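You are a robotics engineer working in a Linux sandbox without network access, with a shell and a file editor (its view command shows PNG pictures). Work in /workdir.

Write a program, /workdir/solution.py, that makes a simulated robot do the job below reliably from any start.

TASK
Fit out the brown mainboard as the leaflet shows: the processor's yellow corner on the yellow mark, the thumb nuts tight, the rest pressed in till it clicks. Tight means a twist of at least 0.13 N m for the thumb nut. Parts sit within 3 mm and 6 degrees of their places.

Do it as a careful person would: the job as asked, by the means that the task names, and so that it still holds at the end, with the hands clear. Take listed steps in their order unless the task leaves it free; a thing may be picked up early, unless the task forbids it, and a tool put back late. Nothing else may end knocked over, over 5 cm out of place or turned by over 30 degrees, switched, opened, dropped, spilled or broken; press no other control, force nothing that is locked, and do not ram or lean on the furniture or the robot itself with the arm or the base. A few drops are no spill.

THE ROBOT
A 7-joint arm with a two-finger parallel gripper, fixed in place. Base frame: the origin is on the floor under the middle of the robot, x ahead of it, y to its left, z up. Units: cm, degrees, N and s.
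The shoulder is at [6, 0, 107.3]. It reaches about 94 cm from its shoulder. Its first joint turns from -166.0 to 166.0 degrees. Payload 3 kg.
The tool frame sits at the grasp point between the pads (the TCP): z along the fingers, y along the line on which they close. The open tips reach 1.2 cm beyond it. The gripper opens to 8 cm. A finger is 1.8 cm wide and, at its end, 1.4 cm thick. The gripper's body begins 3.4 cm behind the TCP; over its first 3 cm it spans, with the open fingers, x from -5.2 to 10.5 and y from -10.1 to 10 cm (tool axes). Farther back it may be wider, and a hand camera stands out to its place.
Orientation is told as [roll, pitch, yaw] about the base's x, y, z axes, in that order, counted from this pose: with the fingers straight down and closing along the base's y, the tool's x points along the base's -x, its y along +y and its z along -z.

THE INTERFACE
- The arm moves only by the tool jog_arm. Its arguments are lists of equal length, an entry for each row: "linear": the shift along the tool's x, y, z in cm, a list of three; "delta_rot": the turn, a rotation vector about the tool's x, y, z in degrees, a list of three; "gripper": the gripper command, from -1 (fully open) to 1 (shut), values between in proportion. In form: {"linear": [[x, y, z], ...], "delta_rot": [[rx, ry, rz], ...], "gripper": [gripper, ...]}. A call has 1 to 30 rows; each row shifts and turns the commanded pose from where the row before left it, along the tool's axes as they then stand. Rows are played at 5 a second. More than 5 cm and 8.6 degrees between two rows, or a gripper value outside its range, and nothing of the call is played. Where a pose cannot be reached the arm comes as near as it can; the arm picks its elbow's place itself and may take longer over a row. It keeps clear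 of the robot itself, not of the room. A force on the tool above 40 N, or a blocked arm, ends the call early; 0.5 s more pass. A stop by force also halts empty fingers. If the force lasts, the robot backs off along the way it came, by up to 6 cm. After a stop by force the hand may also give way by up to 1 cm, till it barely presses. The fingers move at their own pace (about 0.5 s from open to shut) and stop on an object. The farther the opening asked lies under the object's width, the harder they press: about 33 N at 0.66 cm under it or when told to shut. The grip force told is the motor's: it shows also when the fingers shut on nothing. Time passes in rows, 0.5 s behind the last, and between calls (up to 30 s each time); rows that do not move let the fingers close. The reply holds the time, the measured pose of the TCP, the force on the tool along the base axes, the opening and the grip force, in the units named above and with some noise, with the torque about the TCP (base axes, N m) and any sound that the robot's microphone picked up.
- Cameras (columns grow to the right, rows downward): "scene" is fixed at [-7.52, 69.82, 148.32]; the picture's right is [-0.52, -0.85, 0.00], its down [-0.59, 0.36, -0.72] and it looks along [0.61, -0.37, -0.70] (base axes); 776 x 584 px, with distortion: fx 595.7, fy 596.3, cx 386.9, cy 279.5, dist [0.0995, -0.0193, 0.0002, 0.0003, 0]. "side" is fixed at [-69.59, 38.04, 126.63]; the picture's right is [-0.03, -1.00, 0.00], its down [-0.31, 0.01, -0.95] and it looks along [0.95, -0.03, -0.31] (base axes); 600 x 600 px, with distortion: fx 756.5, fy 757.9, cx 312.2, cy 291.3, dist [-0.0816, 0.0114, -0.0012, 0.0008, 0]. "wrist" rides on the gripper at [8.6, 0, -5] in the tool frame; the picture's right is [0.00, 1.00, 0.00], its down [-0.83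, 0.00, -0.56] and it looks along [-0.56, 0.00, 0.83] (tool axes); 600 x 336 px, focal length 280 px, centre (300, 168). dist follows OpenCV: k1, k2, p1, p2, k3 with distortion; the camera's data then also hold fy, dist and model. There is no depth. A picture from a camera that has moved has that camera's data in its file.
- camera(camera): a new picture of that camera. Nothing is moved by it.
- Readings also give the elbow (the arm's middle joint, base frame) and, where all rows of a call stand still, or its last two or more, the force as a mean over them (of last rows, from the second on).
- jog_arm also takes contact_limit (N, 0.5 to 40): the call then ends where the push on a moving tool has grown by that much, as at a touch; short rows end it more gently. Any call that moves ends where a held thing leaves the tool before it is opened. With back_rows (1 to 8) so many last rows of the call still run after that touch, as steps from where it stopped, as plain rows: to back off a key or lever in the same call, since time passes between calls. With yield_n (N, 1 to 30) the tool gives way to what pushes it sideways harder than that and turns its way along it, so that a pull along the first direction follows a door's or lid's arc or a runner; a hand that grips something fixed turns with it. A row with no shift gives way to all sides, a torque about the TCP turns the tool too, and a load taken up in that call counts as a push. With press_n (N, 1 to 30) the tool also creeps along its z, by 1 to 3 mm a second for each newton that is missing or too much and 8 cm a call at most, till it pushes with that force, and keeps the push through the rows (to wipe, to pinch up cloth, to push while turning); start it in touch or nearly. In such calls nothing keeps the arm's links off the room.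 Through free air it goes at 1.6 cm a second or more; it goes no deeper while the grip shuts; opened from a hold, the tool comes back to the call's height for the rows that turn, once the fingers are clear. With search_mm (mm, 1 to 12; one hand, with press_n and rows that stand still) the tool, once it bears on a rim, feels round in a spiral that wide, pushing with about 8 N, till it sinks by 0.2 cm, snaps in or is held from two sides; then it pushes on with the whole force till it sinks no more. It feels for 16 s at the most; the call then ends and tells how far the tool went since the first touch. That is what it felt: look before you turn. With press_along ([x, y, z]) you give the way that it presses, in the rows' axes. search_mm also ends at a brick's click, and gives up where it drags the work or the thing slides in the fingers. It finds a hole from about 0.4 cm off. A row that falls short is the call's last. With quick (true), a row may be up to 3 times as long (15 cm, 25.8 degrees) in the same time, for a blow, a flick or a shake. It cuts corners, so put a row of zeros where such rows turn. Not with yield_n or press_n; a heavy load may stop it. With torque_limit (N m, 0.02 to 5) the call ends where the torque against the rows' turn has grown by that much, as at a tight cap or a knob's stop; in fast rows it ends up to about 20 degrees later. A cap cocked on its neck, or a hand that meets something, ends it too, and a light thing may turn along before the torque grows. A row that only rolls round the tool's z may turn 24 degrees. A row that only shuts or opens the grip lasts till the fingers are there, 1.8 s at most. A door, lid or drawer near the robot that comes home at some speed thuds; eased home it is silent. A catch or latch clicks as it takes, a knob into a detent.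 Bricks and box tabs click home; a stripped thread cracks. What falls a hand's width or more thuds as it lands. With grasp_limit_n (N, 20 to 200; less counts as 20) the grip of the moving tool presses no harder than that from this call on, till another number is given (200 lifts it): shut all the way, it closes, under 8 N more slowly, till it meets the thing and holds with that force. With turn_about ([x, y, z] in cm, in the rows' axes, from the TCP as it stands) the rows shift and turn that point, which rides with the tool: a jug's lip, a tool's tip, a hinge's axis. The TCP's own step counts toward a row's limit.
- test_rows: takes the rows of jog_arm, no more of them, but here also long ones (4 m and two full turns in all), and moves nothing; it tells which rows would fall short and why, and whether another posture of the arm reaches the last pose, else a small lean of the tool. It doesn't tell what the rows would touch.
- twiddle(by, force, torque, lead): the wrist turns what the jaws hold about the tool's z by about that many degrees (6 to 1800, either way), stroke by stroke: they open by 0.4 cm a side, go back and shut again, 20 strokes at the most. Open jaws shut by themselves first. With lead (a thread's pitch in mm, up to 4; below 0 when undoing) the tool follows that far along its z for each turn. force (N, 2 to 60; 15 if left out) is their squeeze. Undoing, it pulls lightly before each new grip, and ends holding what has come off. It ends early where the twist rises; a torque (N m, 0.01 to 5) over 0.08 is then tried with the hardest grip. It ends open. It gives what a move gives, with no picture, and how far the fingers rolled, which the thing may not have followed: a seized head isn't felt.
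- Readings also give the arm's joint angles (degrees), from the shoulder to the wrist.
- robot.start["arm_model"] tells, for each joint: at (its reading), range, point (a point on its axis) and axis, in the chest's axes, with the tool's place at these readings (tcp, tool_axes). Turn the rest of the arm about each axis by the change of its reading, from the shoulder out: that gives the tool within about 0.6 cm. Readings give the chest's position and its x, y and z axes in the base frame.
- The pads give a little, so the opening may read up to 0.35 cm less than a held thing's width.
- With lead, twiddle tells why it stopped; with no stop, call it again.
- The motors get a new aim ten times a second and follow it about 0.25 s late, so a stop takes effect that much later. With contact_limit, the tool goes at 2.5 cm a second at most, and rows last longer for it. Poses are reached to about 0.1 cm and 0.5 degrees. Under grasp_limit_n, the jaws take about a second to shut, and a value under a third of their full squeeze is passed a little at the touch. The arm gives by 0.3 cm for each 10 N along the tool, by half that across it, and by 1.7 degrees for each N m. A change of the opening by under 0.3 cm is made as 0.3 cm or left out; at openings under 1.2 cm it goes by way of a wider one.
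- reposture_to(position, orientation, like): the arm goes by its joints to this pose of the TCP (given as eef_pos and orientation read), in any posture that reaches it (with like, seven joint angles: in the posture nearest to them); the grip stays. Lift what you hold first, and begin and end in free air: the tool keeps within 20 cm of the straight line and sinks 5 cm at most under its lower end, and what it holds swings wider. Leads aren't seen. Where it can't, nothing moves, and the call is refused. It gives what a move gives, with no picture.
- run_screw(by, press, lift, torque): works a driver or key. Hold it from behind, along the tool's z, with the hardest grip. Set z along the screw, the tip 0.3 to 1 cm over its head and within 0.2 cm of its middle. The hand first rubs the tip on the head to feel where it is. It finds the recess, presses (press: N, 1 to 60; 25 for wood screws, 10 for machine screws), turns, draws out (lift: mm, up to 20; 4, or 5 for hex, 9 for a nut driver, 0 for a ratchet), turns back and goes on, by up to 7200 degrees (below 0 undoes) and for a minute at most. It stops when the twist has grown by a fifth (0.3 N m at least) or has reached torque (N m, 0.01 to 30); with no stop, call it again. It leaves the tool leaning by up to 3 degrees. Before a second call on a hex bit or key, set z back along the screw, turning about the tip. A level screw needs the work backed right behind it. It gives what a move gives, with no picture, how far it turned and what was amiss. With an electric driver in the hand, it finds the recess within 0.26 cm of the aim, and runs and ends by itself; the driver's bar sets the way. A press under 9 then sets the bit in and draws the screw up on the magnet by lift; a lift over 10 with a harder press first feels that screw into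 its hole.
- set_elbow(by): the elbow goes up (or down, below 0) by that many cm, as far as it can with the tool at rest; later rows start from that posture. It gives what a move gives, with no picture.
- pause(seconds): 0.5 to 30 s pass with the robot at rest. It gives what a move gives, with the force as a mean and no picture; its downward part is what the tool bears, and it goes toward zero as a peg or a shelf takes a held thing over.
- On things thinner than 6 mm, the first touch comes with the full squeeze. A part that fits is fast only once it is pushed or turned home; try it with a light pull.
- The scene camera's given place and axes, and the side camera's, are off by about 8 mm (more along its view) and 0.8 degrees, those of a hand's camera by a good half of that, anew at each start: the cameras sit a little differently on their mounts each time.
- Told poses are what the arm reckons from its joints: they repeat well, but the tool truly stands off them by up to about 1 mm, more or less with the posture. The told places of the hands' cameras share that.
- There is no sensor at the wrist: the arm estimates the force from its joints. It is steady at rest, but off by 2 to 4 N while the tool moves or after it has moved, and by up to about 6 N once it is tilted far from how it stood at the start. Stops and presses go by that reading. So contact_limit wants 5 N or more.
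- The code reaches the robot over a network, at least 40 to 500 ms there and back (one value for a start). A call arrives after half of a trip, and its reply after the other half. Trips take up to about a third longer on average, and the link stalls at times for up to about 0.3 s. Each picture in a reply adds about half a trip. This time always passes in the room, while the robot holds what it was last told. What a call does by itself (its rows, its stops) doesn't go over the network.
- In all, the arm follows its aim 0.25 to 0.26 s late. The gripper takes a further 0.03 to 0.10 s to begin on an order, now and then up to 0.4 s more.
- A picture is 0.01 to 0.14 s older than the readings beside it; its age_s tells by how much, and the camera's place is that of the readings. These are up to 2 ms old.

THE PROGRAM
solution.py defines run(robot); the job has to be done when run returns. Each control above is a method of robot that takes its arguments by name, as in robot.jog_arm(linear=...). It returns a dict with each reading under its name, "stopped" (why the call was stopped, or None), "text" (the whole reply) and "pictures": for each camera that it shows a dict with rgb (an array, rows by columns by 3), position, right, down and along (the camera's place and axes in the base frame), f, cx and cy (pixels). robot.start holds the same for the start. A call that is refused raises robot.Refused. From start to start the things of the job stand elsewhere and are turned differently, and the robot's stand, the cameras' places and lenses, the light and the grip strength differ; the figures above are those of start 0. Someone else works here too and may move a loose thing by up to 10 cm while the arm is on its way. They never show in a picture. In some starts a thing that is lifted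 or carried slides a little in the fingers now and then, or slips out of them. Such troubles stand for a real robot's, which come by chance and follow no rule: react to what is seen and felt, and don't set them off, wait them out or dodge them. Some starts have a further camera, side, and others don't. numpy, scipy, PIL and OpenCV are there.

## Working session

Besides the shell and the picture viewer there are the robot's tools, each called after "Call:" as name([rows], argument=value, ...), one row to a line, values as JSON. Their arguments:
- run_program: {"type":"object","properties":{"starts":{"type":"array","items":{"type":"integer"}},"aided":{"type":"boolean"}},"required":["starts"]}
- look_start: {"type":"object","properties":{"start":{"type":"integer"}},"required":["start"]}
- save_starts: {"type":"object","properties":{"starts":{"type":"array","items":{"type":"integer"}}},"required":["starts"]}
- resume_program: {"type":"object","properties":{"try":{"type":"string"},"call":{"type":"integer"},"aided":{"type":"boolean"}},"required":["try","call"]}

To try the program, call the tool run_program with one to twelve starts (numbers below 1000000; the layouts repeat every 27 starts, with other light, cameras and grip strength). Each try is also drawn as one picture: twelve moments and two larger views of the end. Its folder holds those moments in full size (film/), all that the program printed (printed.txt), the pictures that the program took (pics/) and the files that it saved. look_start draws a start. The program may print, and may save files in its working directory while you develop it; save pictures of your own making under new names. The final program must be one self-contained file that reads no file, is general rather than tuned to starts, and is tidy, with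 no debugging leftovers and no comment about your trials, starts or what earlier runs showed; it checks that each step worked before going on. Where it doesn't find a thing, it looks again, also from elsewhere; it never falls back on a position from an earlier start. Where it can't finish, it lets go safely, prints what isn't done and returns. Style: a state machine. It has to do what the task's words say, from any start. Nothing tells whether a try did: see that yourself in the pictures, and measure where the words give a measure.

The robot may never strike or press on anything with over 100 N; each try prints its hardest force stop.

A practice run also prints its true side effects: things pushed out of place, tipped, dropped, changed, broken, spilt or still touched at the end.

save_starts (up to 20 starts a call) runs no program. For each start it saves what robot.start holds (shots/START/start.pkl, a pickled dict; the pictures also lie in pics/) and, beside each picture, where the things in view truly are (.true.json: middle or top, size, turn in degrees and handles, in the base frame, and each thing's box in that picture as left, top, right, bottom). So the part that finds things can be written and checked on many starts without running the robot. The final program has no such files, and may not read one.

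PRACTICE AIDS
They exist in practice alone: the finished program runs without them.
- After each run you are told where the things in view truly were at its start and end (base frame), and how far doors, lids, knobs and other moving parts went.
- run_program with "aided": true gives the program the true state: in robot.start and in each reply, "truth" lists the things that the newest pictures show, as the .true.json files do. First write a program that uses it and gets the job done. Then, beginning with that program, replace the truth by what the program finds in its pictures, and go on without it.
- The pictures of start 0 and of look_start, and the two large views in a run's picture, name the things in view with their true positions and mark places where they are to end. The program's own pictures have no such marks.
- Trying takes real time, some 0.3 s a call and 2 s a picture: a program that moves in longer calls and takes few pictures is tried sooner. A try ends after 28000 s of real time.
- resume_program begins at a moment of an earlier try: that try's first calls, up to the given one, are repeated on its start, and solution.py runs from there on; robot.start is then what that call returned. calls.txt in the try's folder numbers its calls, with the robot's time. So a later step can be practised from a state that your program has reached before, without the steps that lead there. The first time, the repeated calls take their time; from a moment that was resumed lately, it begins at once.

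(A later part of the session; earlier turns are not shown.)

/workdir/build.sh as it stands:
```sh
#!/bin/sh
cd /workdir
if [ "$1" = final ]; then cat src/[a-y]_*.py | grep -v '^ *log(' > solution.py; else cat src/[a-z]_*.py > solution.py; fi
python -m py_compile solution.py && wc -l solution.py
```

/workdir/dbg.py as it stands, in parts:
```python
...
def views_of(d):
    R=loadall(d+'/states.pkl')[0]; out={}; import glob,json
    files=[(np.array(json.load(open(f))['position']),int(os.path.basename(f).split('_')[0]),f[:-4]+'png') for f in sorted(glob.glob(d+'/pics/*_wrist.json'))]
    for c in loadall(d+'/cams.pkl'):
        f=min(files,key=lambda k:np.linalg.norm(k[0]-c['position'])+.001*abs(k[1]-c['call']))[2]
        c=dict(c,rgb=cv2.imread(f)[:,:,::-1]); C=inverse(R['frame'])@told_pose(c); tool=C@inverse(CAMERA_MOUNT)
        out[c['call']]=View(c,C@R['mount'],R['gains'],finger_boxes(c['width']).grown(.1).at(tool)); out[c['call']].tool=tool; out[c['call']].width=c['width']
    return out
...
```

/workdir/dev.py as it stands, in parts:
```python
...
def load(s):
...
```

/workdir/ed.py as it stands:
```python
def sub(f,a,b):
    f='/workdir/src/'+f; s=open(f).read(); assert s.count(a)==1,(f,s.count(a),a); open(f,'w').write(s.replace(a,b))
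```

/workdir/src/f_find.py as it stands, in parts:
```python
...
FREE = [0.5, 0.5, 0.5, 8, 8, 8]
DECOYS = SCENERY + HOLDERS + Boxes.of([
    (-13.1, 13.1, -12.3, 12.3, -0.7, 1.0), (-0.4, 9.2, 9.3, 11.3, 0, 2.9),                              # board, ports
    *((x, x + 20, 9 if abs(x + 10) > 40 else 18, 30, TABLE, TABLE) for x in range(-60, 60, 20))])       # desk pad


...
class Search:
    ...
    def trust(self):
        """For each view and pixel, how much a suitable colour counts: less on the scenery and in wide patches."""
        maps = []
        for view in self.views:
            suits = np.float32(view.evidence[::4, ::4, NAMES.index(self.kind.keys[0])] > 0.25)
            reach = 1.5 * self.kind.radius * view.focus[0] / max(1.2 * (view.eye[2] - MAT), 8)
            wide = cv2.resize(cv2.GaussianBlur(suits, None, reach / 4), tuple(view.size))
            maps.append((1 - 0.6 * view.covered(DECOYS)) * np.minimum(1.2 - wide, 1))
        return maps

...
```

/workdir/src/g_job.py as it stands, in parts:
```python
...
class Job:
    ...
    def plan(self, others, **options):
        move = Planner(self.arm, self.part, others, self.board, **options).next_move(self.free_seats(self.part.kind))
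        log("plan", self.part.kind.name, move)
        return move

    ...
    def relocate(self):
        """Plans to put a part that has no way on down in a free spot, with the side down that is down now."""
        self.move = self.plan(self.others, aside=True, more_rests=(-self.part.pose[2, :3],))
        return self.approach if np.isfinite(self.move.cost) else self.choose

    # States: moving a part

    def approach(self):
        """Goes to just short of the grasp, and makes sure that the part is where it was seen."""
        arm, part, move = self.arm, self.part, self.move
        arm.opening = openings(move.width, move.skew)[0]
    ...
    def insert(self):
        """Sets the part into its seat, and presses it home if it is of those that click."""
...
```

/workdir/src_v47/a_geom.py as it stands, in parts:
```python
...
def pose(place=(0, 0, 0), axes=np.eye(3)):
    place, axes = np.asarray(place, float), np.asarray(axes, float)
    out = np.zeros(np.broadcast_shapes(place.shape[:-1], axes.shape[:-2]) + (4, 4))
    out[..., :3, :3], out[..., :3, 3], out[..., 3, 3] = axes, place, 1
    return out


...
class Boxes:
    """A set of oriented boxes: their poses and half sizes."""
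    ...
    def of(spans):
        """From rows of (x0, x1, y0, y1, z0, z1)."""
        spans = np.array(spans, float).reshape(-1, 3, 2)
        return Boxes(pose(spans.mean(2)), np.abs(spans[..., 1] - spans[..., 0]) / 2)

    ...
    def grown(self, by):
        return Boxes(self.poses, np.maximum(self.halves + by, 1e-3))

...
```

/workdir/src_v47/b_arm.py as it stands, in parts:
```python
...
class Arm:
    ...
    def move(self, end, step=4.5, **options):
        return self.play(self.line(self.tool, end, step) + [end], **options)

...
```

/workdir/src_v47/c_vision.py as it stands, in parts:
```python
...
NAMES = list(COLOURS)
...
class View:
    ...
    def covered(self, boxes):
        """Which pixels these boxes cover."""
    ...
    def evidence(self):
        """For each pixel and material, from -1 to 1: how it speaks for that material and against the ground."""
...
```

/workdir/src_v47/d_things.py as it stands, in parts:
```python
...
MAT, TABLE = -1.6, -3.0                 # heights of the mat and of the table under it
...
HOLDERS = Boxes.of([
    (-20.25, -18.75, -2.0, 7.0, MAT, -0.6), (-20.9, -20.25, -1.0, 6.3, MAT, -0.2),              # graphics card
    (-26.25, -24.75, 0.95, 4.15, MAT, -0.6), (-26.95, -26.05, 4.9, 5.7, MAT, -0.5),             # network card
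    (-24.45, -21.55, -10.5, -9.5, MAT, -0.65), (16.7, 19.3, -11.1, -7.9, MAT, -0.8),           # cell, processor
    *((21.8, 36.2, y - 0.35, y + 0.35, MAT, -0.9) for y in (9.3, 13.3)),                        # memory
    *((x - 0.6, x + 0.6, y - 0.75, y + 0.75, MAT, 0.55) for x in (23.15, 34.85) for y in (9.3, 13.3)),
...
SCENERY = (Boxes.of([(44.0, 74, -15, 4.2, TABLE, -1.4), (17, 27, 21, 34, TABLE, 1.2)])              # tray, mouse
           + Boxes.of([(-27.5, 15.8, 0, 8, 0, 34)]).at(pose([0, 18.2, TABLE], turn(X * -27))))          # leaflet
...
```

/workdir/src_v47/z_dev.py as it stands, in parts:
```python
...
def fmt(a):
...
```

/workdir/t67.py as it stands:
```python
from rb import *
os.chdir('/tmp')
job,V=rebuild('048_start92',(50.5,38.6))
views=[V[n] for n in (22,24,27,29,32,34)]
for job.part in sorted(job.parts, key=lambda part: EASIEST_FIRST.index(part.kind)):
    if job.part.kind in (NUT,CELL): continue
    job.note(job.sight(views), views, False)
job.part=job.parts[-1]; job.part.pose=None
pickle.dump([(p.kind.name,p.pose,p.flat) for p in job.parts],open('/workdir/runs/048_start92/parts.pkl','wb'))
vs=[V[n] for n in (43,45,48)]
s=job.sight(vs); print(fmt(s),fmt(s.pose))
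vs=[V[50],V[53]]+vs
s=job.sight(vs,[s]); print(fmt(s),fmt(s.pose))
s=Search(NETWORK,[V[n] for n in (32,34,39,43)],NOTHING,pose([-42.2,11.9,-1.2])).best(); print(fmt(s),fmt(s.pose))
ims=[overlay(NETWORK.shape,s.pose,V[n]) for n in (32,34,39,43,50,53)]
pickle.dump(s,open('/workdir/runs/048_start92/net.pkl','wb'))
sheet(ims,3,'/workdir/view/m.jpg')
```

View /workdir/view/m.jpg

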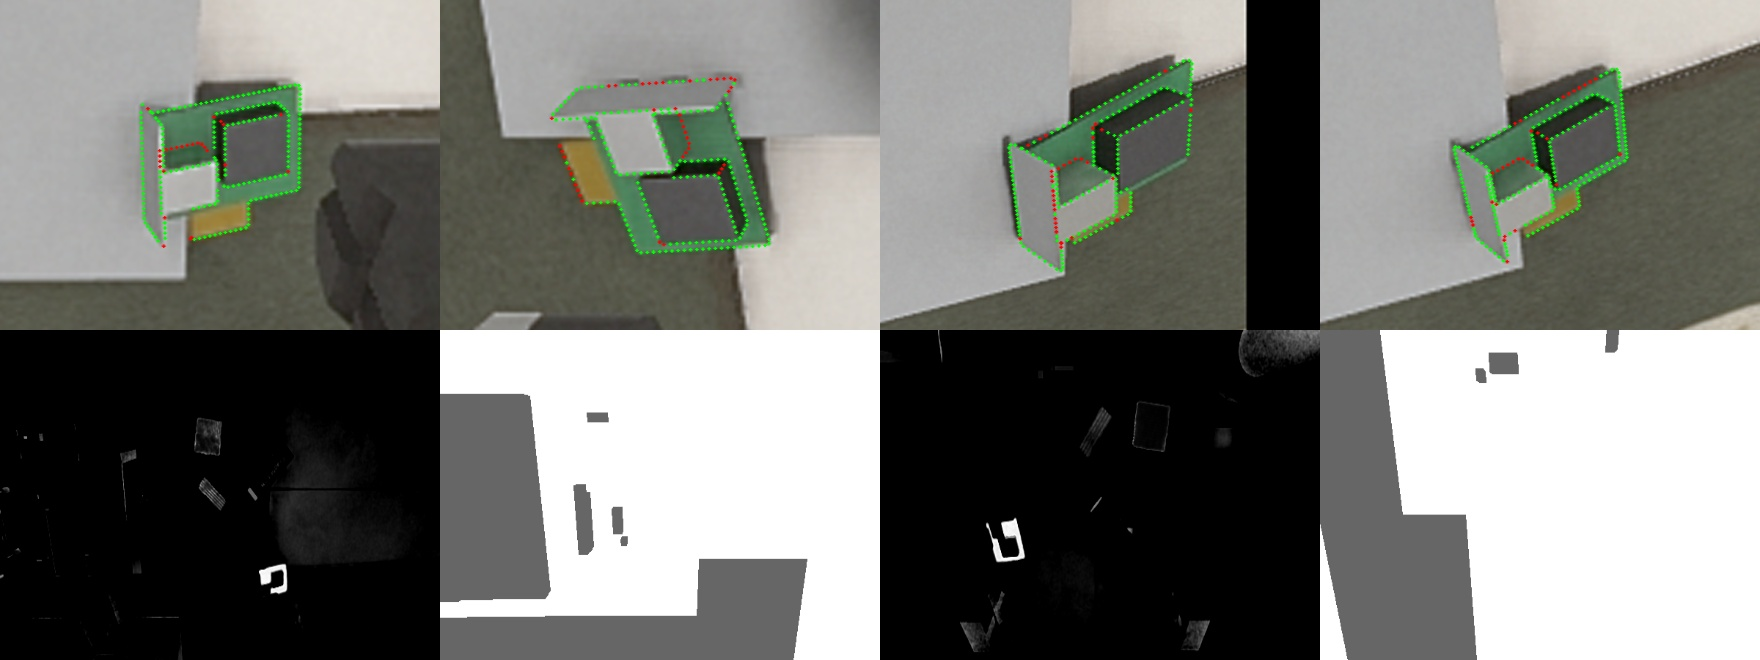

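```bash
cd /workdir && cat > t69.py <<'E'
from rb import *
os.chdir('/tmp')
PAD=Boxes.of([(-60,-42,13,30,TABLE,TABLE),(-42,-29,18,30,TABLE,TABLE),(28,42,18,30,TABLE,TABLE)])
keys=['green','teal','blue','red','orange','navy','gold','metal']
print(keys)
for d in sorted(glob.glob('/workdir/runs/045_start*'))+sorted(glob.glob('/workdir/runs/034_start*')):
    if not os.path.exists(d+'/cams.pkl'): continue
    V=views_of(d); ks=sorted(V)[8:14]; out=[]
    for k in ks:
        v=V[k]; m=v.covered(PAD)&~v.covered(v.fingers.grown(.2))&~v.covered(SCENERY.grown(1))
        if m.sum()>2000: out.append([(v.evidence[...,NAMES.index(c)][m]>.4).mean() for c in keys])
    print(d[-11:],np.max(out,0).round(3) if out else None)
E
OMP_NUM_THREADS=1 python t69.py
```

```text
['green', 'teal', 'blue', 'red', 'orange', 'navy', 'gold', 'metal']
045_start80 [0.   0.   0.   0.   0.   0.   0.03 0.35]
045_start81 [0.   0.   0.   0.07 0.   0.   0.01 0.37]
045_start82 [0.   0.   0.   0.   0.   0.   0.05 0.33]
045_start83 [0.   0.   0.   0.   0.   0.   0.04 0.35]
045_start84 [0.   0.   0.   0.   0.01 0.   0.11 0.36]
045_start85 [0.   0.   0.   0.   0.   0.   0.02 0.32]
045_start86 [0.   0.   0.   0.   0.   0.   0.04 0.34]
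045_start87 [0.   0.   0.   0.   0.03 0.   0.08 0.37]
045_start88 [0.   0.   0.   0.   0.   0.   0.02 0.51]
045_start89 [0.   0.   0.   0.   0.   0.   0.04 0.36]
045_start90 [0.   0.   0.   0.   0.   0.   0.04 0.31]
045_start91 [0.   0.   0.   0.   0.   0.   0.03 0.4 ]
034_start54 [0.   0.   0.   0.08 0.   0.   0.07 0.35]
034_start55 [0.   0.   0.   0.   0.   0.   0.02 0.38]
034_start58 [0.   0.   0.   0.   0.   0.   0.02 0.33]
034_start62 [0.   0.   0.   0.   0.   0.   0.02 0.37]
034_start63 [0.   0.   0.   0.   0.   0.   0.03 0.34]
034_start64 [0.   0.   0.   0.   0.   0.   0.03 0.35]
034_start70 [0.   0.   0.   0.   0.   0.   0.02 0.37]
034_start71 [0.   0.03 0.   0.   0.   0.01 0.01 0.45]
034_start74 [0.   0.   0.   0.08 0.   0.   0.01 0.34]
034_start77 [0.   0.   0.   0.   0.   0.   0.03 0.37]
034_start78 [0.   0.   0.   0.   0.   0.   0.04 0.51]
034_start79 [0.   0.   0.   0.   0.   0.   0.04 0.34]
```

```bash
cd /workdir && cat > /tmp/e.py <<'E'
import sys; sys.path.insert(0,'/workdir')
from ed import sub
sub('f_find.py','''DECOYS = SCENERY + HOLDERS + Boxes.of([
    (-13.1, 13.1, -12.3, 12.3, -0.7, 1.0), (-0.4, 9.2, 9.3, 11.3, 0, 2.9),                              # board, ports
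    *((x, x + 20, 9 if abs(x + 10) > 40 else 18, 30, TABLE, TABLE) for x in range(-60, 60, 20))])       # desk pad
''','''DECOYS = SCENERY + HOLDERS + Boxes.of([(-13.1, 13.1, -12.3, 12.3, -0.7, 1.0), (-0.4, 9.2, 9.3, 11.3, 0, 2.9)])
DESK_PAD = Boxes.of([(x, x + 20, 9 if abs(x + 10) > 40 else 18, 30, TABLE, TABLE) for x in range(-60, 60, 20)])
''')
sub('f_find.py','''        maps = []
        for view in self.views:
            suits''','''        maps, decoys = [], DECOYS + DESK_PAD if self.kind.keys[0] in ("gold", "metal") else DECOYS
        for view in self.views:
            suits''')
sub('f_find.py','view.covered(DECOYS)','view.covered(decoys)')
sub('g_job.py','''        """Plans to put a part that has no way on down in a free spot, with the side down that is down now."""
        self.move = self.plan(self.others, aside=True, more_rests=(-self.part.pose[2, :3],))
        return self.approach if np.isfinite(self.move.cost) else self.choose
''','''        """Plans to put a part that has no way on down in a free spot, with the side down that is down now.
        If there is no way to take it at all, what was seen may have been something else."""
        part = self.part
        self.move = self.plan(self.others, aside=True, more_rests=(-part.pose[2, :3],))
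        if np.isfinite(self.move.cost):
            return self.approach
        self.clue, part.mistaken = part.pose[:3, 3], part.pose if part.setbacks in (3, 4) else None
        return self.search
''')
E
python /tmp/e.py; ./build.sh; cat >> t67.py <<'E'
job.part.pose=pickle.load(open('/workdir/runs/048_start92/net.pkl','rb')).pose; job.part.flat=False
import time; t=time.time()
for p in job.parts:
    if p is not job.part and p.kind.seats: p.seat=p.kind.seats[0]; p.pose=pose(p.seat)
m=job.plan(job.others); print(m.cost,m.role,m.skew,time.time()-t, fmt(m.tool) if np.isfinite(m.cost) else '')
E
OMP_NUM_THREADS=1 python t67.py
```

```text
2356 solution.py
sight [sup 0.94 col 0.51 m 2.06 flat  at [34.5 -1.2 -0.9] up [-0. -0.  1.]] orange fan
sight [sup 0.95 col 0.52 m 2.27 flat  at [29.  13.3  0.2] up [-0.  0.  1.]] memory stick
sight [sup 0.93 col 0.52 m 2.17 flat  at [29.   9.3  0.2] up [ 0. -0.  1.]] memory stick
sight [sup 0.74 col 0.55 m 1.78 flat  at [-40.7  -3.4  -1. ] up [ 0. -0.  1.]] blue drive
sight [sup 0.92 col 0.94 m 2.50 flat  at [21.5  0.   0. ] up [0. 0. 1.]] finned cooler
sight [sup 0.88 col 0.84 m 2.26 flat  at [-30.9  -7.8  -0.9] up [-0.  0.  1.]] square heat sink
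sight [sup 0.70 col 0.19 m 1.36 FREE  at [-30.5  -1.7  -1.6] up [-0. -1. -0.]] narrow heat sink
sight [sup 0.85 col 0.42 m 2.07 flat  at [-20.3   0.9   1.8] up [0. 0. 1.]] graphics card
sight [sup 0.84 col 0.34 m 1.81 FREE  at [-42.3  11.9  -1.1] up [-1.   0.2  0. ]] network card
sight [sup 0.61 col 0.45 m 1.78 flat  at [18.  -9.5 -0.6] up [-0.  0.  1.]] processor
sight [sup 0.82 col 0.14 m 1.58 FREE  at [-42.3  11.9  -1.1] up [-1.   0.2  0. ]] network card
[sup 0.82 col 0.14 m 1.58 FREE  at [-42.3  11.9  -1.1] up [-1.   0.2  0. ]] [-42.28  11.94  -1.11]r[ 71.9  60.9 -56.7]
sight [sup 0.84 col 0.21 m 1.86 FREE  at [-42.3  11.9  -1.1] up [-1.   0.2  0. ]] network card
[sup 0.84 col 0.21 m 1.86 FREE  at [-42.3  11.9  -1.1] up [-1.   0.2  0. ]] [-42.27  11.92  -1.09]r[ 71.7  61.  -56.5]
[sup 0.83 col 0.29 m 1.87 FREE  at [-42.3  11.9  -1.1] up [-1.   0.2  0. ]] [-42.28  11.93  -1.1 ]r[ 71.8  60.9 -56.8]
plan network card cost 7.7 skew (0, 0) w 5.0 at [-0.91  0.45  0.49] lean 32 yaw 8 -> seat [-11.5   7.6   2.8] lean 60 yaw 90
7.653777744932208 seat (0, 0) 2.4915125370025635 [-42.02  11.47  -0.1 ]r[-112.9   98.7   16.5]
```

```bash
cd /workdir && cp -r src src_v49 && (OMP_NUM_THREADS=1 timeout 500 python fake.py 11 2>&1 | tail -4) & cd /workdir; (OMP_NUM_THREADS=1 timeout 500 python fake.py 13 slide=memory 2>&1 | tail -4); wait; grep -h calibrated /tmp/fake11/log.txt /tmp/fake13/log.txt | cut -c1-300; ./build.sh final; awk 'length>120' solution.py; grep -n "log(" solution.py | grep -v "np.log"
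```

```text
  File "/workdir/fake.py", line 13, in __init__
    s.frame=pickle.load(open('/workdir/frames.pkl','rb'))[S][0]; s.board=np.eye(4)
            ~~~~~~~~~~~~~~~~~~~~~~~~~~~~~~~~~~~~~~~~~~~~~^^^
KeyError: 11
FAKE slid
The board is fitted out.
real 170 setbacks [('memory stick', 2)]
13 clock 720 unseated [] unused []
15 t20  calibrated [sup 0.96 n 7500 at [-0.    0.   -0.07]] 6 [-0.01 -0.    0.01] [ 0.    0.01 -0.03] [0.9570966813082327, 0.95708625114773, 0.9570273246522755, 0.9571325349524005, 0.9570225719827042]
2262 solution.py
grep: /tmp/fake11/log.txt: No such file or directory
```

Call:
run_program(starts=[104,105,106,107,108,109,110,111,112,113,114,115])

```text
start 104: the program ran to its end; ended at 1124 s after 466 calls; force stops 0; side effects: none; picture: runs/051_start104/film.png
truly, at the start (base frame, cm): processor middle [56.6, 19.1, 74.4], turned -45.0 degrees; finned cooler middle [65.8, 23.4, 75.0], turned -45.0 degrees; thumb nut middle [72.0, 36.9, 75.3], turned -41.0 degrees; thumb nut middle [64.1, 4.4, 75.3], turned 83.0 degrees; thumb nut middle [57.0, 11.1, 75.3], turned -65.0 degrees; thumb nut middle [78.4, 5.9, 73.6], turned 78.0 degrees; orange fan middle [68.7, 12.7, 74.1], turned -126.0 degrees; memory stick middle [77.6, 24.6, 75.2], turned -45.0 degrees; memory stick middle [80.5, 27.5, 75.2], turned -45.0 degrees; graphics card middle [35.0, 50.4, 76.9], turned 134.0 degrees; network card middle [26.8, 55.1, 74.1], turned -178.0 degrees; blue drive middle [30.5, 62.9, 74.0], turned 148.0 degrees; square heat sink middle [20.7, 59.3, 74.1], turned -158.0 degrees; narrow heat sink middle [19.0, 50.0, 74.4], turned 172.0 degrees; coin cell middle [27.2, 47.7, 74.4], turned -45.0 degrees; brown mainboard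 middle [50.5, 38.6, 75.7], turned -45.0 degrees
truly, at the end (base frame, cm): processor middle [55.6, 36.3, 75.5], turned -45.0 degrees; finned cooler middle [55.6, 36.4, 77.3], turned -46.0 degrees; thumb nut middle [55.6, 30.8, 78.1], turned -57.0 degrees; thumb nut middle [55.7, 41.8, 78.1], turned 100.0 degrees; thumb nut middle [61.1, 36.3, 78.1], turned -22.0 degrees; thumb nut middle [50.1, 36.3, 78.1], turned 63.0 degrees; orange fan middle [55.6, 36.4, 79.0], turned -136.0 degrees; memory stick middle [47.6, 29.5, 76.8], turned -45.0 degrees; memory stick middle [49.4, 31.3, 76.8], turned -45.0 degrees; graphics card middle [48.4, 45.0, 78.4], turned -45.0 degrees; network card middle [47.9, 51.8, 77.8], turned -46.0 degrees; blue drive middle [51.0, 42.1, 75.6], turned -46.0 degrees; square heat sink middle [39.2, 39.5, 75.7], turned 135.0 degrees; narrow heat sink middle [59.8, 32.0, 76.0], turned 134.0 degrees; coin cell middle [41.9, 36.0, 76.0], turned -45.0 degrees; mainboard leaflet middle [65.7, 61.5, 85.7], turned -45.0 degrees
The board is fitted out.

start 105: the program ran to its end; ended at 1273 s after 526 calls; force stops 1, the hardest at 40 N; side effects: none; picture: runs/051_start105/film.png
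truly, at the start (base frame, cm): processor middle [63.6, 19.1, 74.4], turned -45.0 degrees; finned cooler middle [72.8, 23.4, 75.0], turned -45.0 degrees; thumb nut middle [53.9, 21.1, 75.3], turned 59.0 degrees; thumb nut middle [75.6, 10.1, 75.3], turned -90.0 degrees; thumb nut middle [72.5, 5.7, 75.3], turned 65.0 degrees; thumb nut middle [87.5, 12.0, 75.3], turned 70.0 degrees; orange fan middle [79.3, 15.4, 74.1], turned 53.0 degrees; memory stick middle [84.7, 24.6, 75.2], turned -45.0 degrees; memory stick middle [87.5, 27.5, 75.2], turned -45.0 degrees; graphics card middle [36.4, 47.6, 75.6], turned -53.0 degrees; network card middle [41.5, 65.5, 73.9], turned 162.0 degrees; blue drive middle [25.4, 65.1, 73.8], turned 99.0 degrees; square heat sink middle [27.8, 52.2, 74.1], turned -102.0 degrees; narrow heat sink middle [38.4, 73.4, 74.4], turned -30.0 degrees; coin cell middle [34.2, 47.8, 74.4], turned -45.0 degrees
truly, at the end (base frame, cm): processor middle [62.7, 36.5, 75.5], turned -45.0 degrees; finned cooler middle [62.8, 36.5, 77.3], turned -45.0 degrees; thumb nut middle [68.3, 36.5, 78.1], turned -23.0 degrees; thumb nut middle [62.7, 31.0, 78.1], turned -87.0 degrees; thumb nut middle [57.2, 36.5, 78.1], turned 43.0 degrees; thumb nut middle [62.8, 42.0, 78.1], turned 99.0 degrees; orange fan middle [62.8, 36.5, 79.0], turned 45.0 degrees; memory stick middle [56.5, 31.5, 76.8], turned -45.0 degrees; memory stick middle [54.7, 29.7, 76.9], turned -45.0 degrees; graphics card middle [55.5, 45.2, 78.4], turned -45.0 degrees; network card middle [55.0, 52.0, 77.8], turned -45.0 degrees; blue drive middle [58.1, 42.3, 75.6], turned -45.0 degrees; square heat sink middle [46.4, 39.7, 75.7], turned 135.0 degrees; narrow heat sink middle [67.0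, 32.2, 76.0], turned -45.0 degrees; coin cell middle [49.0, 36.2, 75.9], turned -44.0 degrees; brown mainboard middle [57.7, 38.5, 75.7], turned -45.0 degrees
The board is fitted out.

start 106: the program ran to its end; ended at 1082 s after 482 calls; force stops 0; side effects: none; picture: runs/051_start106/film.png
truly, at the start (base frame, cm): processor middle [63.6, 19.1, 74.4], turned -45.0 degrees; finned cooler middle [72.8, 23.4, 75.0], turned -45.0 degrees; thumb nut middle [65.3, 13.6, 75.3], turned 150.0 degrees; thumb nut middle [76.7, 35.6, 75.3], turned 68.0 degrees; thumb nut middle [73.3, 6.8, 75.3], turned 89.0 degrees; thumb nut middle [87.7, 12.3, 75.3], turned 114.0 degrees; orange fan middle [82.4, 16.3, 74.1], turned -119.0 degrees; memory stick middle [84.7, 24.6, 75.2], turned -45.0 degrees; memory stick middle [87.5, 27.5, 75.2], turned -45.0 degrees; graphics card middle [43.9, 53.5, 76.8], turned -45.0 degrees; network card middle [29.7, 67.3, 74.1], turned -104.0 degrees; blue drive middle [44.4, 65.4, 74.0], turned 59.0 degrees; square heat sink middle [37.2, 58.8, 74.1], turned -108.0 degrees; narrow heat sink middle [25.3, 55.0, 74.4], turned 97.0 degrees; coin cell middle [34.3, 47.7, 74.4], turned -45.0 degrees; brown mainboard middle [57.6, 38.6, 75.7], turned -45.0 degrees
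truly, at the end (base frame, cm): processor middle [62.6, 36.4, 75.5], turned -45.0 degrees; finned cooler middle [62.6, 36.5, 77.3], turned -45.0 degrees; thumb nut middle [57.1, 36.5, 78.1], turned 109.0 degrees; thumb nut middle [62.6, 30.9, 78.1], turned 30.0 degrees; thumb nut middle [68.2, 36.4, 78.1], turned 46.0 degrees; thumb nut middle [62.7, 41.9, 78.1], turned 129.0 degrees; orange fan middle [62.6, 36.5, 79.0], turned -135.0 degrees; memory stick middle [56.4, 31.4, 76.8], turned -45.0 degrees; memory stick middle [54.6, 29.6, 76.9], turned -45.0 degrees; graphics card middle [55.4, 45.1, 78.4], turned -46.0 degrees; network card middle [54.9, 51.9, 77.8], turned -46.0 degrees; blue drive middle [58.0, 42.3, 75.6], turned -46.0 degrees; square heat sink middle [46.3, 39.7, 75.7], turned -45.0 degrees; narrow heat sink middle [66.9, 32.1, 76.0], turned -46.0 degrees; coin cell middle [48.9, 36.1, 76.0], turned -46.0 degrees; mainboard leaflet middle [74.0, 63.1, 85.7], turned -47.0 degrees
The board is fitted out.

start 107: the program ran to its end; ended at 1179 s after 500 calls; force stops 0; side effects: none; picture: runs/051_start107/film.png
truly, at the start (base frame, cm): processor middle [56.6, 19.1, 74.4], turned -45.0 degrees; finned cooler middle [65.8, 23.4, 75.0], turned -45.0 degrees; thumb nut middle [69.5, 34.0, 75.3], turned 139.0 degrees; thumb nut middle [56.6, 11.4, 75.3], turned -142.0 degrees; thumb nut middle [61.2, 9.9, 75.3], turned 16.0 degrees; thumb nut middle [70.4, 0.5, 75.3], turned 132.0 degrees; orange fan middle [70.1, 11.0, 74.1], turned -110.0 degrees; memory stick middle [77.6, 24.6, 75.2], turned -45.0 degrees; memory stick middle [80.5, 27.5, 75.2], turned -45.0 degrees; graphics card middle [31.8, 48.0,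 74.2], turned -95.0 degrees; network card middle [22.5, 65.7, 74.1], turned 97.0 degrees; blue drive middle [34.5, 71.4, 74.0], turned 28.0 degrees; square heat sink middle [17.6, 57.8, 74.1], turned -31.0 degrees; narrow heat sink middle [38.6, 62.0, 74.4], turned -163.0 degrees; coin cell middle [27.2, 47.7, 74.4], turned -45.0 degrees
truly, at the end (base frame, cm): processor middle [55.7, 36.4, 75.5], turned -46.0 degrees; finned cooler middle [55.6, 36.4, 77.3], turned -46.0 degrees; thumb nut middle [55.6, 30.9, 78.1], turned 115.0 degrees; thumb nut middle [50.2, 36.4, 78.1], turned -101.0 degrees; thumb nut middle [61.2, 36.3, 78.1], turned -19.0 degrees; thumb nut middle [55.8, 41.9, 78.1], turned 153.0 degrees; orange fan middle [55.6, 36.4, 79.0], turned 134.0 degrees; memory stick middle [47.7, 29.7, 76.8], turned -45.0 degrees; memory stick middle [49.4, 31.4, 76.8], turned -46.0 degrees; graphics card middle [48.5, 45.1, 78.4], turned -46.0 degrees; network card middle [48.0, 51.9, 77.8], turned -45.0 degrees; blue drive middle [51.1, 42.2, 75.6], turned -45.0 degrees; square heat sink middle [39.3, 39.7, 75.7], turned -46.0 degrees; narrow heat sink middle [59.9, 32.1, 76.0], turned 134.0 degrees; coin cell middle [42.0, 36.1, 76.0], turned -46.0 degrees; mainboard leaflet middle [66.5, 62.5, 85.7], turned -45.0 degrees
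The board is fitted out.

start 108: the program ran to its end; ended at 1418 s after 666 calls; force stops 1, the hardest at 40 N; side effects: none; picture: runs/051_start108/film.png
truly, at the start (base frame, cm): processor middle [67.2, 15.6, 74.4], turned -45.0 degrees; finned cooler middle [77.0, 22.4, 75.0], turned -43.0 degrees; thumb nut middle [68.2, 9.1, 75.3], turned 66.0 degrees; thumb nut middle [73.4, 2.6, 75.3], turned -101.0 degrees; thumb nut middle [86.5, 14.6, 75.3], turned -43.0 degrees; thumb nut middle [80.3, 1.7, 75.3], turned -45.0 degrees; orange fan middle [82.2, 7.8, 74.1], turned -127.0 degrees; memory stick middle [88.2, 21.1, 75.2], turned -45.0 degrees; memory stick middle [91.1, 23.9, 75.2], turned -45.0 degrees; graphics card middle [47.4, 50.0, 76.8], turned -45.0 degrees; network card middle [29.9, 54.2, 74.1], turned 143.0 degrees; blue drive middle [51.7, 62.7, 74.0], turned -135.0 degrees; square heat sink middle [38.7, 57.3, 74.1], turned 46.0 degrees; narrow heat sink middle [33.2, 67.2, 72.7], turned 130.0 degrees; coin cell middle [37.8, 44.2, 74.4], turned -45.0 degrees; brown mainboard middle [61.2, 35.0, 75.7], turned -45.0 degrees
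truly, at the end (base frame, cm): processor middle [66.2, 32.9, 75.5], turned -45.0 degrees; finned cooler middle [66.3, 32.9, 77.3], turned -45.0 degrees; thumb nut middle [71.8, 32.8, 78.1], turned 25.0 degrees; thumb nut middle [60.7, 32.9, 78.1], turned -131.0 degrees; thumb nut middle [66.3, 38.4, 78.1], turned -43.0 degrees; thumb nut middle [66.2, 27.3, 78.1], turned -38.0 degrees; orange fan middle [66.3, 32.9, 79.0], turned -135.0 degrees; memory stick middle [58.1, 26.0, 76.8], turned -45.0 degrees; memory stick middle [60.0, 27.8, 76.9], turned -45.0 degrees; graphics card middle [59.0, 41.5, 78.4], turned -45.0 degrees; network card middle [58.5, 48.3, 77.8], turned -45.0 degrees; blue drive middle [61.6, 38.7, 75.6], turned -45.0 degrees; square heat sink middle [49.9, 36.1, 75.7], turned -45.0 degrees; narrow heat sink middle [70.5, 28.6, 76.0], turned -46.0 degrees; coin cell middle [52.5, 32.5, 76.1], turned -46.0 degrees; mainboard leaflet middle [77.7, 58.1, 85.7], turned -45.0 degrees
The board is fitted out.

start 109: the program ran to its end; ended at 1170 s after 504 calls; force stops 0; side effects: none; picture: runs/051_start109/film.png
truly, at the start (base frame, cm): processor middle [63.6, 12.0, 74.4], turned -45.0 degrees; finned cooler middle [72.8, 16.3, 75.0], turned -45.0 degrees; thumb nut middle [68.0, 4.5, 75.3], turned -54.0 degrees; thumb nut middle [82.0, 28.0, 75.3], turned -102.0 degrees; thumb nut middle [71.3, -0.4, 75.3], turned -166.0 degrees; thumb nut middle [80.0, -3.1, 75.3], turned -55.0 degrees; orange fan middle [80.9, 6.4, 74.1], turned -18.0 degrees; memory stick middle [84.7, 17.5, 75.2], turned -45.0 degrees; memory stick middle [87.5, 20.4, 75.2], turned -45.0 degrees; graphics card middle [49.3, 52.0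, 75.6], turned -33.0 degrees; network card middle [40.1, 65.3, 74.1], turned 163.0 degrees; blue drive middle [24.0, 54.2, 74.0], turned -130.0 degrees; square heat sink middle [27.9, 57.4, 74.1], turned -122.0 degrees; narrow heat sink middle [47.8, 56.3, 74.4], turned 169.0 degrees; coin cell middle [34.3, 40.7, 74.4], turned -45.0 degrees
truly, at the end (base frame, cm): processor middle [62.8, 29.4, 75.5], turned -45.0 degrees; finned cooler middle [62.8, 29.4, 77.3], turned -46.0 degrees; thumb nut middle [57.3, 29.4, 78.1], turned -89.0 degrees; thumb nut middle [66.2, 31.4, 75.8], turned 70.0 degrees; thumb nut middle [62.8, 23.9, 78.1], turned -156.0 degrees; thumb nut middle [62.8, 34.9, 78.1], turned -31.0 degrees; orange fan middle [80.9, 6.4, 74.1], turned -18.0 degrees; memory stick middle [84.7, 17.5, 75.2], turned -45.0 degrees; memory stick middle [87.6, 20.4, 75.2], turned -45.0 degrees; graphics card middle [33.6, 51.2, 74.2], turned 42.0 degrees; network card middle [40.1, 65.2, 74.1], turned 163.0 degrees; blue drive middle [58.1, 35.2, 75.6], turned -45.0 degrees; square heat sink middle [46.4, 32.6, 75.7], turned -45.0 degrees; narrow heat sink middle [67.0, 25.2, 76.0], turned 135.0 degrees; coin cell middle [49.1, 29.0, 75.9], turned -45.0 degrees; computer mouse middle [92.8, 35.1, 74.1], turned -49.0 degrees
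Not done: thumb nut, orange fan, memory stick, memory stick, graphics card, network card

start 110: the program ran to its end; ended at 1043 s after 470 calls; force stops 2, the hardest at 40 N; side effects: none; picture: runs/051_start110/film.png
truly, at the start (base frame, cm): processor middle [53.0, 15.6, 74.4], turned -45.0 degrees; finned cooler middle [62.2, 19.8, 75.0], turned -45.0 degrees; thumb nut middle [54.0, 8.0, 75.3], turned 165.0 degrees; thumb nut middle [65.8, 26.4, 75.3], turned -114.0 degrees; thumb nut middle [62.2, 0.8, 75.3], turned 16.0 degrees; thumb nut middle [76.5, 9.3, 75.3], turned 110.0 degrees; orange fan middle [67.2, 10.5, 74.1], turned -167.0 degrees; memory stick middle [74.1, 21.1, 75.2], turned -45.0 degrees; memory stick middle [76.9, 23.9, 75.2], turned -45.0 degrees; graphics card middle [33.3, 49.9, 76.8], turned -45.0 degrees; network card middle [25.6, 49.5, 74.1], turned -48.0 degrees; blue drive middle [32.9, 67.0, 74.0], turned 9.0 degrees; square heat sink middle [16.5, 60.7, 74.1], turned -100.0 degrees; narrow heat sink middle [19.0, 67.8, 72.7], turned 103.0 degrees; coin cell middle [23.7, 44.2, 74.4], turned -45.0 degrees; brown mainboard middle [47.0, 35.0, 75.7], turned -45.0 degrees
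truly, at the end (base frame, cm): processor middle [52.1, 32.8, 75.5], turned -45.0 degrees; finned cooler middle [52.1, 32.8, 77.3], turned -45.0 degrees; thumb nut middle [46.6, 32.9, 78.1], turned -153.0 degrees; thumb nut middle [52.1, 38.3, 78.1], turned -106.0 degrees; thumb nut middle [57.6, 32.8, 78.1], turned -10.0 degrees; thumb nut middle [52.1, 27.3, 78.1], turned 119.0 degrees; orange fan middle [52.1, 32.8, 79.0], turned -135.0 degrees; memory stick middle [44.1, 26.0, 76.8], turned -45.0 degrees; memory stick middle [45.9, 27.8, 76.8], turned -45.0 degrees; graphics card middle [44.9, 41.5, 78.4], turned -45.0 degrees; network card middle [44.4, 48.3, 77.8], turned -45.0 degrees; blue drive middle [47.5, 38.7, 75.6], turned -45.0 degrees; square heat sink middle [35.7, 36.0, 75.7], turned -45.0 degrees; narrow heat sink middle [56.3, 28.6, 76.0], turned 135.0 degrees; coin cell middle [38.4, 32.5, 75.9], turned -45.0 degrees; mainboard leaflet middle [63.0, 58.5, 85.7], turned -46.0 degrees
The board is fitted out.

start 111: the program ran to its end; ended at 1077 s after 461 calls; force stops 1, the hardest at 40 N; side effects: none; picture: runs/051_start111/film.png
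truly, at the start (base frame, cm): processor middle [53.0, 22.6, 74.4], turned -45.0 degrees; finned cooler middle [62.2, 26.9, 75.0], turned -45.0 degrees; thumb nut middle [60.6, 8.7, 75.3], turned 53.0 degrees; thumb nut middle [44.3, 23.8, 75.3], turned 172.0 degrees; thumb nut middle [67.0, 14.8, 75.3], turned -126.0 degrees; thumb nut middle [84.8, 23.8, 75.3], turned 97.0 degrees; orange fan middle [70.2, 21.3, 74.1], turned -45.0 degrees; memory stick middle [74.1, 28.1, 75.2], turned -45.0 degrees; memory stick middle [76.9, 31.0, 75.2], turned -45.0 degrees; graphics card middle [33.3, 57.0, 76.8], turned -45.0 degrees; network card middle [35.1, 69.9, 74.1], turned -148.0 degrees; blue drive middle [11.5, 61.2, 74.0], turned 42.0 degrees; square heat sink middle [26.1, 67.0, 74.1], turned 24.0 degrees; narrow heat sink middle [21.8, 57.9, 74.4], turned -62.0 degrees; coin cell middle [23.7, 51.3, 74.4], turned -45.0 degrees; brown mainboard middle [47.0, 42.1, 75.7], turned -45.0 degrees
truly, at the end (base frame, cm): processor middle [52.1, 40.0, 75.5], turned -45.0 degrees; finned cooler middle [52.2, 40.0, 77.3], turned -45.0 degrees; thumb nut middle [46.6, 40.0, 78.1], turned 14.0 degrees; thumb nut middle [57.6, 39.9, 78.1], turned -152.0 degrees; thumb nut middle [52.1, 34.5, 78.1], turned -125.0 degrees; thumb nut middle [52.2, 45.5, 78.1], turned 123.0 degrees; orange fan middle [52.2, 40.0, 79.0], turned -45.0 degrees; memory stick middle [44.1, 33.2, 76.8], turned -45.0 degrees; memory stick middle [45.9, 35.0, 76.8], turned -45.0 degrees; graphics card middle [44.9, 48.7, 78.4], turned -45.0 degrees; network card middle [44.4, 55.5, 77.8], turned -45.0 degrees; blue drive middle [47.5, 45.8, 75.6], turned -45.0 degrees; square heat sink middle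 [35.7, 43.2, 75.7], turned -45.0 degrees; narrow heat sink middle [56.3, 35.7, 76.0], turned -45.0 degrees; coin cell middle [38.4, 39.7, 75.9], turned -46.0 degrees; mainboard leaflet middle [63.7, 65.0, 85.7], turned -45.0 degrees
The board is fitted out.

start 112: the program ran to its end; ended at 1073 s after 425 calls; force stops 2, the hardest at 40 N; side effects: none; picture: runs/051_start112/film.png
truly, at the start (base frame, cm): processor middle [56.6, 12.0, 74.4], turned -45.0 degrees; finned cooler middle [65.8, 16.3, 75.0], turned -45.0 degrees; thumb nut middle [55.7, 5.3, 75.3], turned 57.0 degrees; thumb nut middle [76.1, 15.2, 75.3], turned -140.0 degrees; thumb nut middle [64.1, 4.8, 75.3], turned 147.0 degrees; thumb nut middle [60.2, 0.2, 75.3], turned 47.0 degrees; orange fan middle [72.5, 5.3, 74.1], turned -142.0 degrees; memory stick middle [77.6, 17.6, 75.2], turned -45.0 degrees; memory stick middle [80.5, 20.4, 75.2], turned -45.0 degrees; graphics card middle [36.8, 46.4, 76.8], turned -45.0 degrees; network card middle [20.7, 57.4, 74.1], turned -44.0 degrees; blue drive middle [15.7, 51.1, 74.0], turned 21.0 degrees; square heat sink middle [37.9, 55.7, 74.1], turned 138.0 degrees; narrow heat sink middle [34.8, 63.2, 74.4], turned -5.0 degrees; coin cell middle [27.2, 40.7, 74.4], turned -45.0 degrees; brown mainboard middle [50.5, 31.5, 75.7], turned -45.0 degrees
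truly, at the end (base frame, cm): processor middle [55.6, 29.3, 75.5], turned -46.0 degrees; finned cooler middle [55.7, 29.4, 77.3], turned -46.0 degrees; thumb nut middle [61.2, 29.3, 78.1], turned 5.0 degrees; thumb nut middle [55.6, 23.8, 78.1], turned -150.0 degrees; thumb nut middle [55.7, 34.8, 78.1], turned 145.0 degrees; thumb nut middle [50.1, 29.4, 78.1], turned 20.0 degrees; orange fan middle [55.7, 29.4, 79.0], turned -136.0 degrees; memory stick middle [47.6, 22.6, 76.8], turned -45.0 degrees; memory stick middle [49.4, 24.3, 76.8], turned -46.0 degrees; graphics card middle [48.4, 38.0, 78.4], turned -46.0 degrees; network card middle [47.9, 44.8, 77.8], turned -45.0 degrees; blue drive middle [51.0, 35.2, 75.6], turned -45.0 degrees; square heat sink middle [39.3, 32.6, 75.7], turned 135.0 degrees; narrow heat sink middle [59.8, 25.0, 76.0], turned -46.0 degrees; coin cell middle [41.9, 29.0, 76.0], turned -45.0 degrees; brown mainboard middle [50.6, 31.3, 75.7], turned -46.0 degrees
The board is fitted out.

start 113: the program ran to its end; ended at 994 s after 456 calls; force stops 0; side effects: none; picture: runs/051_start113/film.png
truly, at the start (base frame, cm): processor middle [56.6, 19.1, 74.4], turned -45.0 degrees; finned cooler middle [65.8, 23.4, 75.0], turned -45.0 degrees; thumb nut middle [65.3, 6.5, 75.3], turned 176.0 degrees; thumb nut middle [70.1, 35.9, 75.3], turned -14.0 degrees; thumb nut middle [78.9, 18.3, 75.3], turned 41.0 degrees; thumb nut middle [52.7, 13.8, 73.9], turned 155.0 degrees; orange fan middle [72.5, 15.7, 74.1], turned -101.0 degrees; memory stick middle [77.6, 24.6, 75.2], turned -45.0 degrees; memory stick middle [80.5, 27.5, 75.2], turned -45.0 degrees; graphics card middle [36.8, 53.5, 76.8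], turned -45.0 degrees; network card middle [33.7, 58.7, 76.2], turned -45.0 degrees; blue drive middle [28.3, 59.6, 74.0], turned -53.0 degrees; square heat sink middle [20.6, 51.1, 74.1], turned -130.0 degrees; narrow heat sink middle [28.3, 72.9, 74.4], turned -81.0 degrees; coin cell middle [27.2, 47.7, 74.4], turned -45.0 degrees; brown mainboard middle [50.5, 38.6, 75.7], turned -45.0 degrees
truly, at the end (base frame, cm): processor middle [55.6, 36.4, 75.5], turned -46.0 degrees; finned cooler middle [55.6, 36.4, 77.3], turned -46.0 degrees; thumb nut middle [61.1, 36.4, 78.1], turned 138.0 degrees; thumb nut middle [55.7, 41.9, 78.1], turned -27.0 degrees; thumb nut middle [55.6, 30.9, 78.1], turned 39.0 degrees; thumb nut middle [50.1, 36.5, 78.1], turned -156.0 degrees; orange fan middle [55.6, 36.4, 79.0], turned 134.0 degrees; memory stick middle [47.5, 29.6, 76.8], turned -45.0 degrees; memory stick middle [49.3, 31.4, 76.8], turned -46.0 degrees; graphics card middle [48.4, 45.1, 78.4], turned -46.0 degrees; network card middle [48.0, 51.9, 77.8], turned -46.0 degrees; blue drive middle [51.0, 42.3, 75.6], turned -45.0 degrees; square heat sink middle [39.3, 39.7, 75.7], turned -46.0 degrees; narrow heat sink middle [59.8, 32.1, 76.0], turned 134.0 degrees; coin cell middle [41.9, 36.2, 76.0], turned -45.0 degrees; brown mainboard middle [50.6, 38.5, 75.7], turned -46.0 degrees
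The board is fitted out.

start 114: the program ran to its end; ended at 1090 s after 457 calls; force stops 0; side effects: none; picture: runs/051_start114/film.png
truly, at the start (base frame, cm): processor middle [60.1, 8.5, 74.4], turned -45.0 degrees; finned cooler middle [69.3, 12.7, 75.0], turned -45.0 degrees; thumb nut middle [64.3, 3.5, 75.3], turned -45.0 degrees; thumb nut middle [74.4, 21.6, 75.3], turned 73.0 degrees; thumb nut middle [64.8, -3.7, 75.3], turned 104.0 degrees; thumb nut middle [90.1, 15.1, 75.3], turned -55.0 degrees; orange fan middle [77.8, 4.2, 74.1], turned -45.0 degrees; memory stick middle [81.2, 14.0, 75.2], turned -45.0 degrees; memory stick middle [84.0, 16.8, 75.2], turned -45.0 degrees; graphics card middle [40.4, 42.9, 76.8], turned -45.0 degrees; network card middle [30.3, 57.4, 74.1], turned -142.0 degrees; blue drive middle [42.0, 57.7, 74.0], turned 62.0 degrees; square heat sink middle [26.4, 46.2, 74.1], turned -174.0 degrees; narrow heat sink middle [31.3, 50.1, 74.4], turned 61.0 degrees; coin cell middle [30.8, 37.1, 74.4], turned -45.0 degrees; brown mainboard middle [54.1, 27.9, 75.7], turned -45.0 degrees
truly, at the end (base frame, cm): processor middle [59.2, 25.8, 75.5], turned -45.0 degrees; finned cooler middle [59.2, 25.7, 77.3], turned -45.0 degrees; thumb nut middle [53.7, 25.8, 78.1], turned -82.0 degrees; thumb nut middle [59.1, 20.3, 78.1], turned 45.0 degrees; thumb nut middle [64.7, 25.7, 78.1], turned 86.0 degrees; thumb nut middle [59.2, 31.3, 78.1], turned -9.0 degrees; orange fan middle [59.2, 25.7, 79.0], turned -45.0 degrees; memory stick middle [51.1, 18.9, 76.8], turned -45.0 degrees; memory stick middle [53.0, 20.8, 76.8], turned -45.0 degrees; graphics card middle [52.0, 34.5, 78.4],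 turned -45.0 degrees; network card middle [51.5, 41.3, 77.8], turned -45.0 degrees; blue drive middle [54.6, 31.6, 75.6], turned -45.0 degrees; square heat sink middle [42.8, 29.0, 75.7], turned 135.0 degrees; narrow heat sink middle [63.4, 21.5, 76.0], turned -46.0 degrees; coin cell middle [45.5, 25.5, 75.9], turned -45.0 degrees; brown mainboard middle [54.1, 27.8, 75.7], turned -45.0 degrees
The board is fitted out.

start 115: the program ran to its end; ended at 740 s after 245 calls; force stops 0; side effects: none; picture: runs/051_start115/film.png
truly, at the start (base frame, cm): processor middle [63.6, 19.1, 74.4], turned -45.0 degrees; finned cooler middle [72.8, 23.4, 75.0], turned -45.0 degrees; thumb nut middle [75.0, 5.1, 75.3], turned 92.0 degrees; thumb nut middle [69.6, 6.8, 75.3], turned -59.0 degrees; thumb nut middle [74.0, 12.0, 75.3], turned 103.0 degrees; thumb nut middle [52.1, 22.9, 75.3], turned -99.0 degrees; orange fan middle [81.6, 18.0, 74.1], turned 64.0 degrees; memory stick middle [84.7, 24.6, 75.2], turned -45.0 degrees; memory stick middle [87.5, 27.5, 75.2], turned -45.0 degrees; graphics card middle [46.0, 57.6, 75.4], turned 135.0 degrees; network card middle [23.0, 59.1, 74.1], turned -53.0 degrees; blue drive middle [33.0, 69.5, 74.0], turned 138.0 degrees; square heat sink middle [26.6, 63.9, 74.1], turned 139.0 degrees; narrow heat sink middle [39.2, 74.9, 74.4], turned 55.0 degrees; coin cell middle [34.3, 47.7, 74.4], turned -45.0 degrees
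truly, at the end (base frame, cm): processor middle [62.7, 36.6, 75.5], turned -45.0 degrees; finned cooler middle [72.2, 20.6, 75.0], turned -52.0 degrees; thumb nut middle [64.8, 13.1, 75.3], turned 58.0 degrees; thumb nut middle [69.6, 6.8, 75.3], turned -59.0 degrees; thumb nut middle [74.0, 12.0, 75.3], turned 103.0 degrees; thumb nut middle [52.1, 22.9, 75.3], turned -99.0 degrees; orange fan middle [83.0, 11.6, 74.1], turned 45.0 degrees; memory stick middle [84.7, 24.6, 75.2], turned -45.0 degrees; memory stick middle [87.5, 27.5, 75.2], turned -45.0 degrees; graphics card middle [45.7, 57.8, 75.3], turned 135.0 degrees; network card middle [23.0, 59.2, 74.1], turned -53.0 degrees; blue drive middle [30.6, 72.1, 72.6], turned -53.0 degrees; square heat sink middle [46.3, 39.7, 75.7], turned 135.0 degrees; narrow heat sink middle [67.0, 32.4, 76.0], turned 135.0 degrees; coin cell middle [49.0, 36.2, 75.9], turned -45.0 degrees; solid state drive middle [93.3, 1.5, 72.7], turned -47.0 degrees
truly, parts that move: near controller right stick turns from -22 (shut) to 22 (open) degrees: -0 at the start, -0 to -0 on the way, -0 at the end
Not done: blue drive, finned cooler, thumb nut, thumb nut, thumb nut, thumb nut, orange fan, memory stick, memory stick, graphics card, network card
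```

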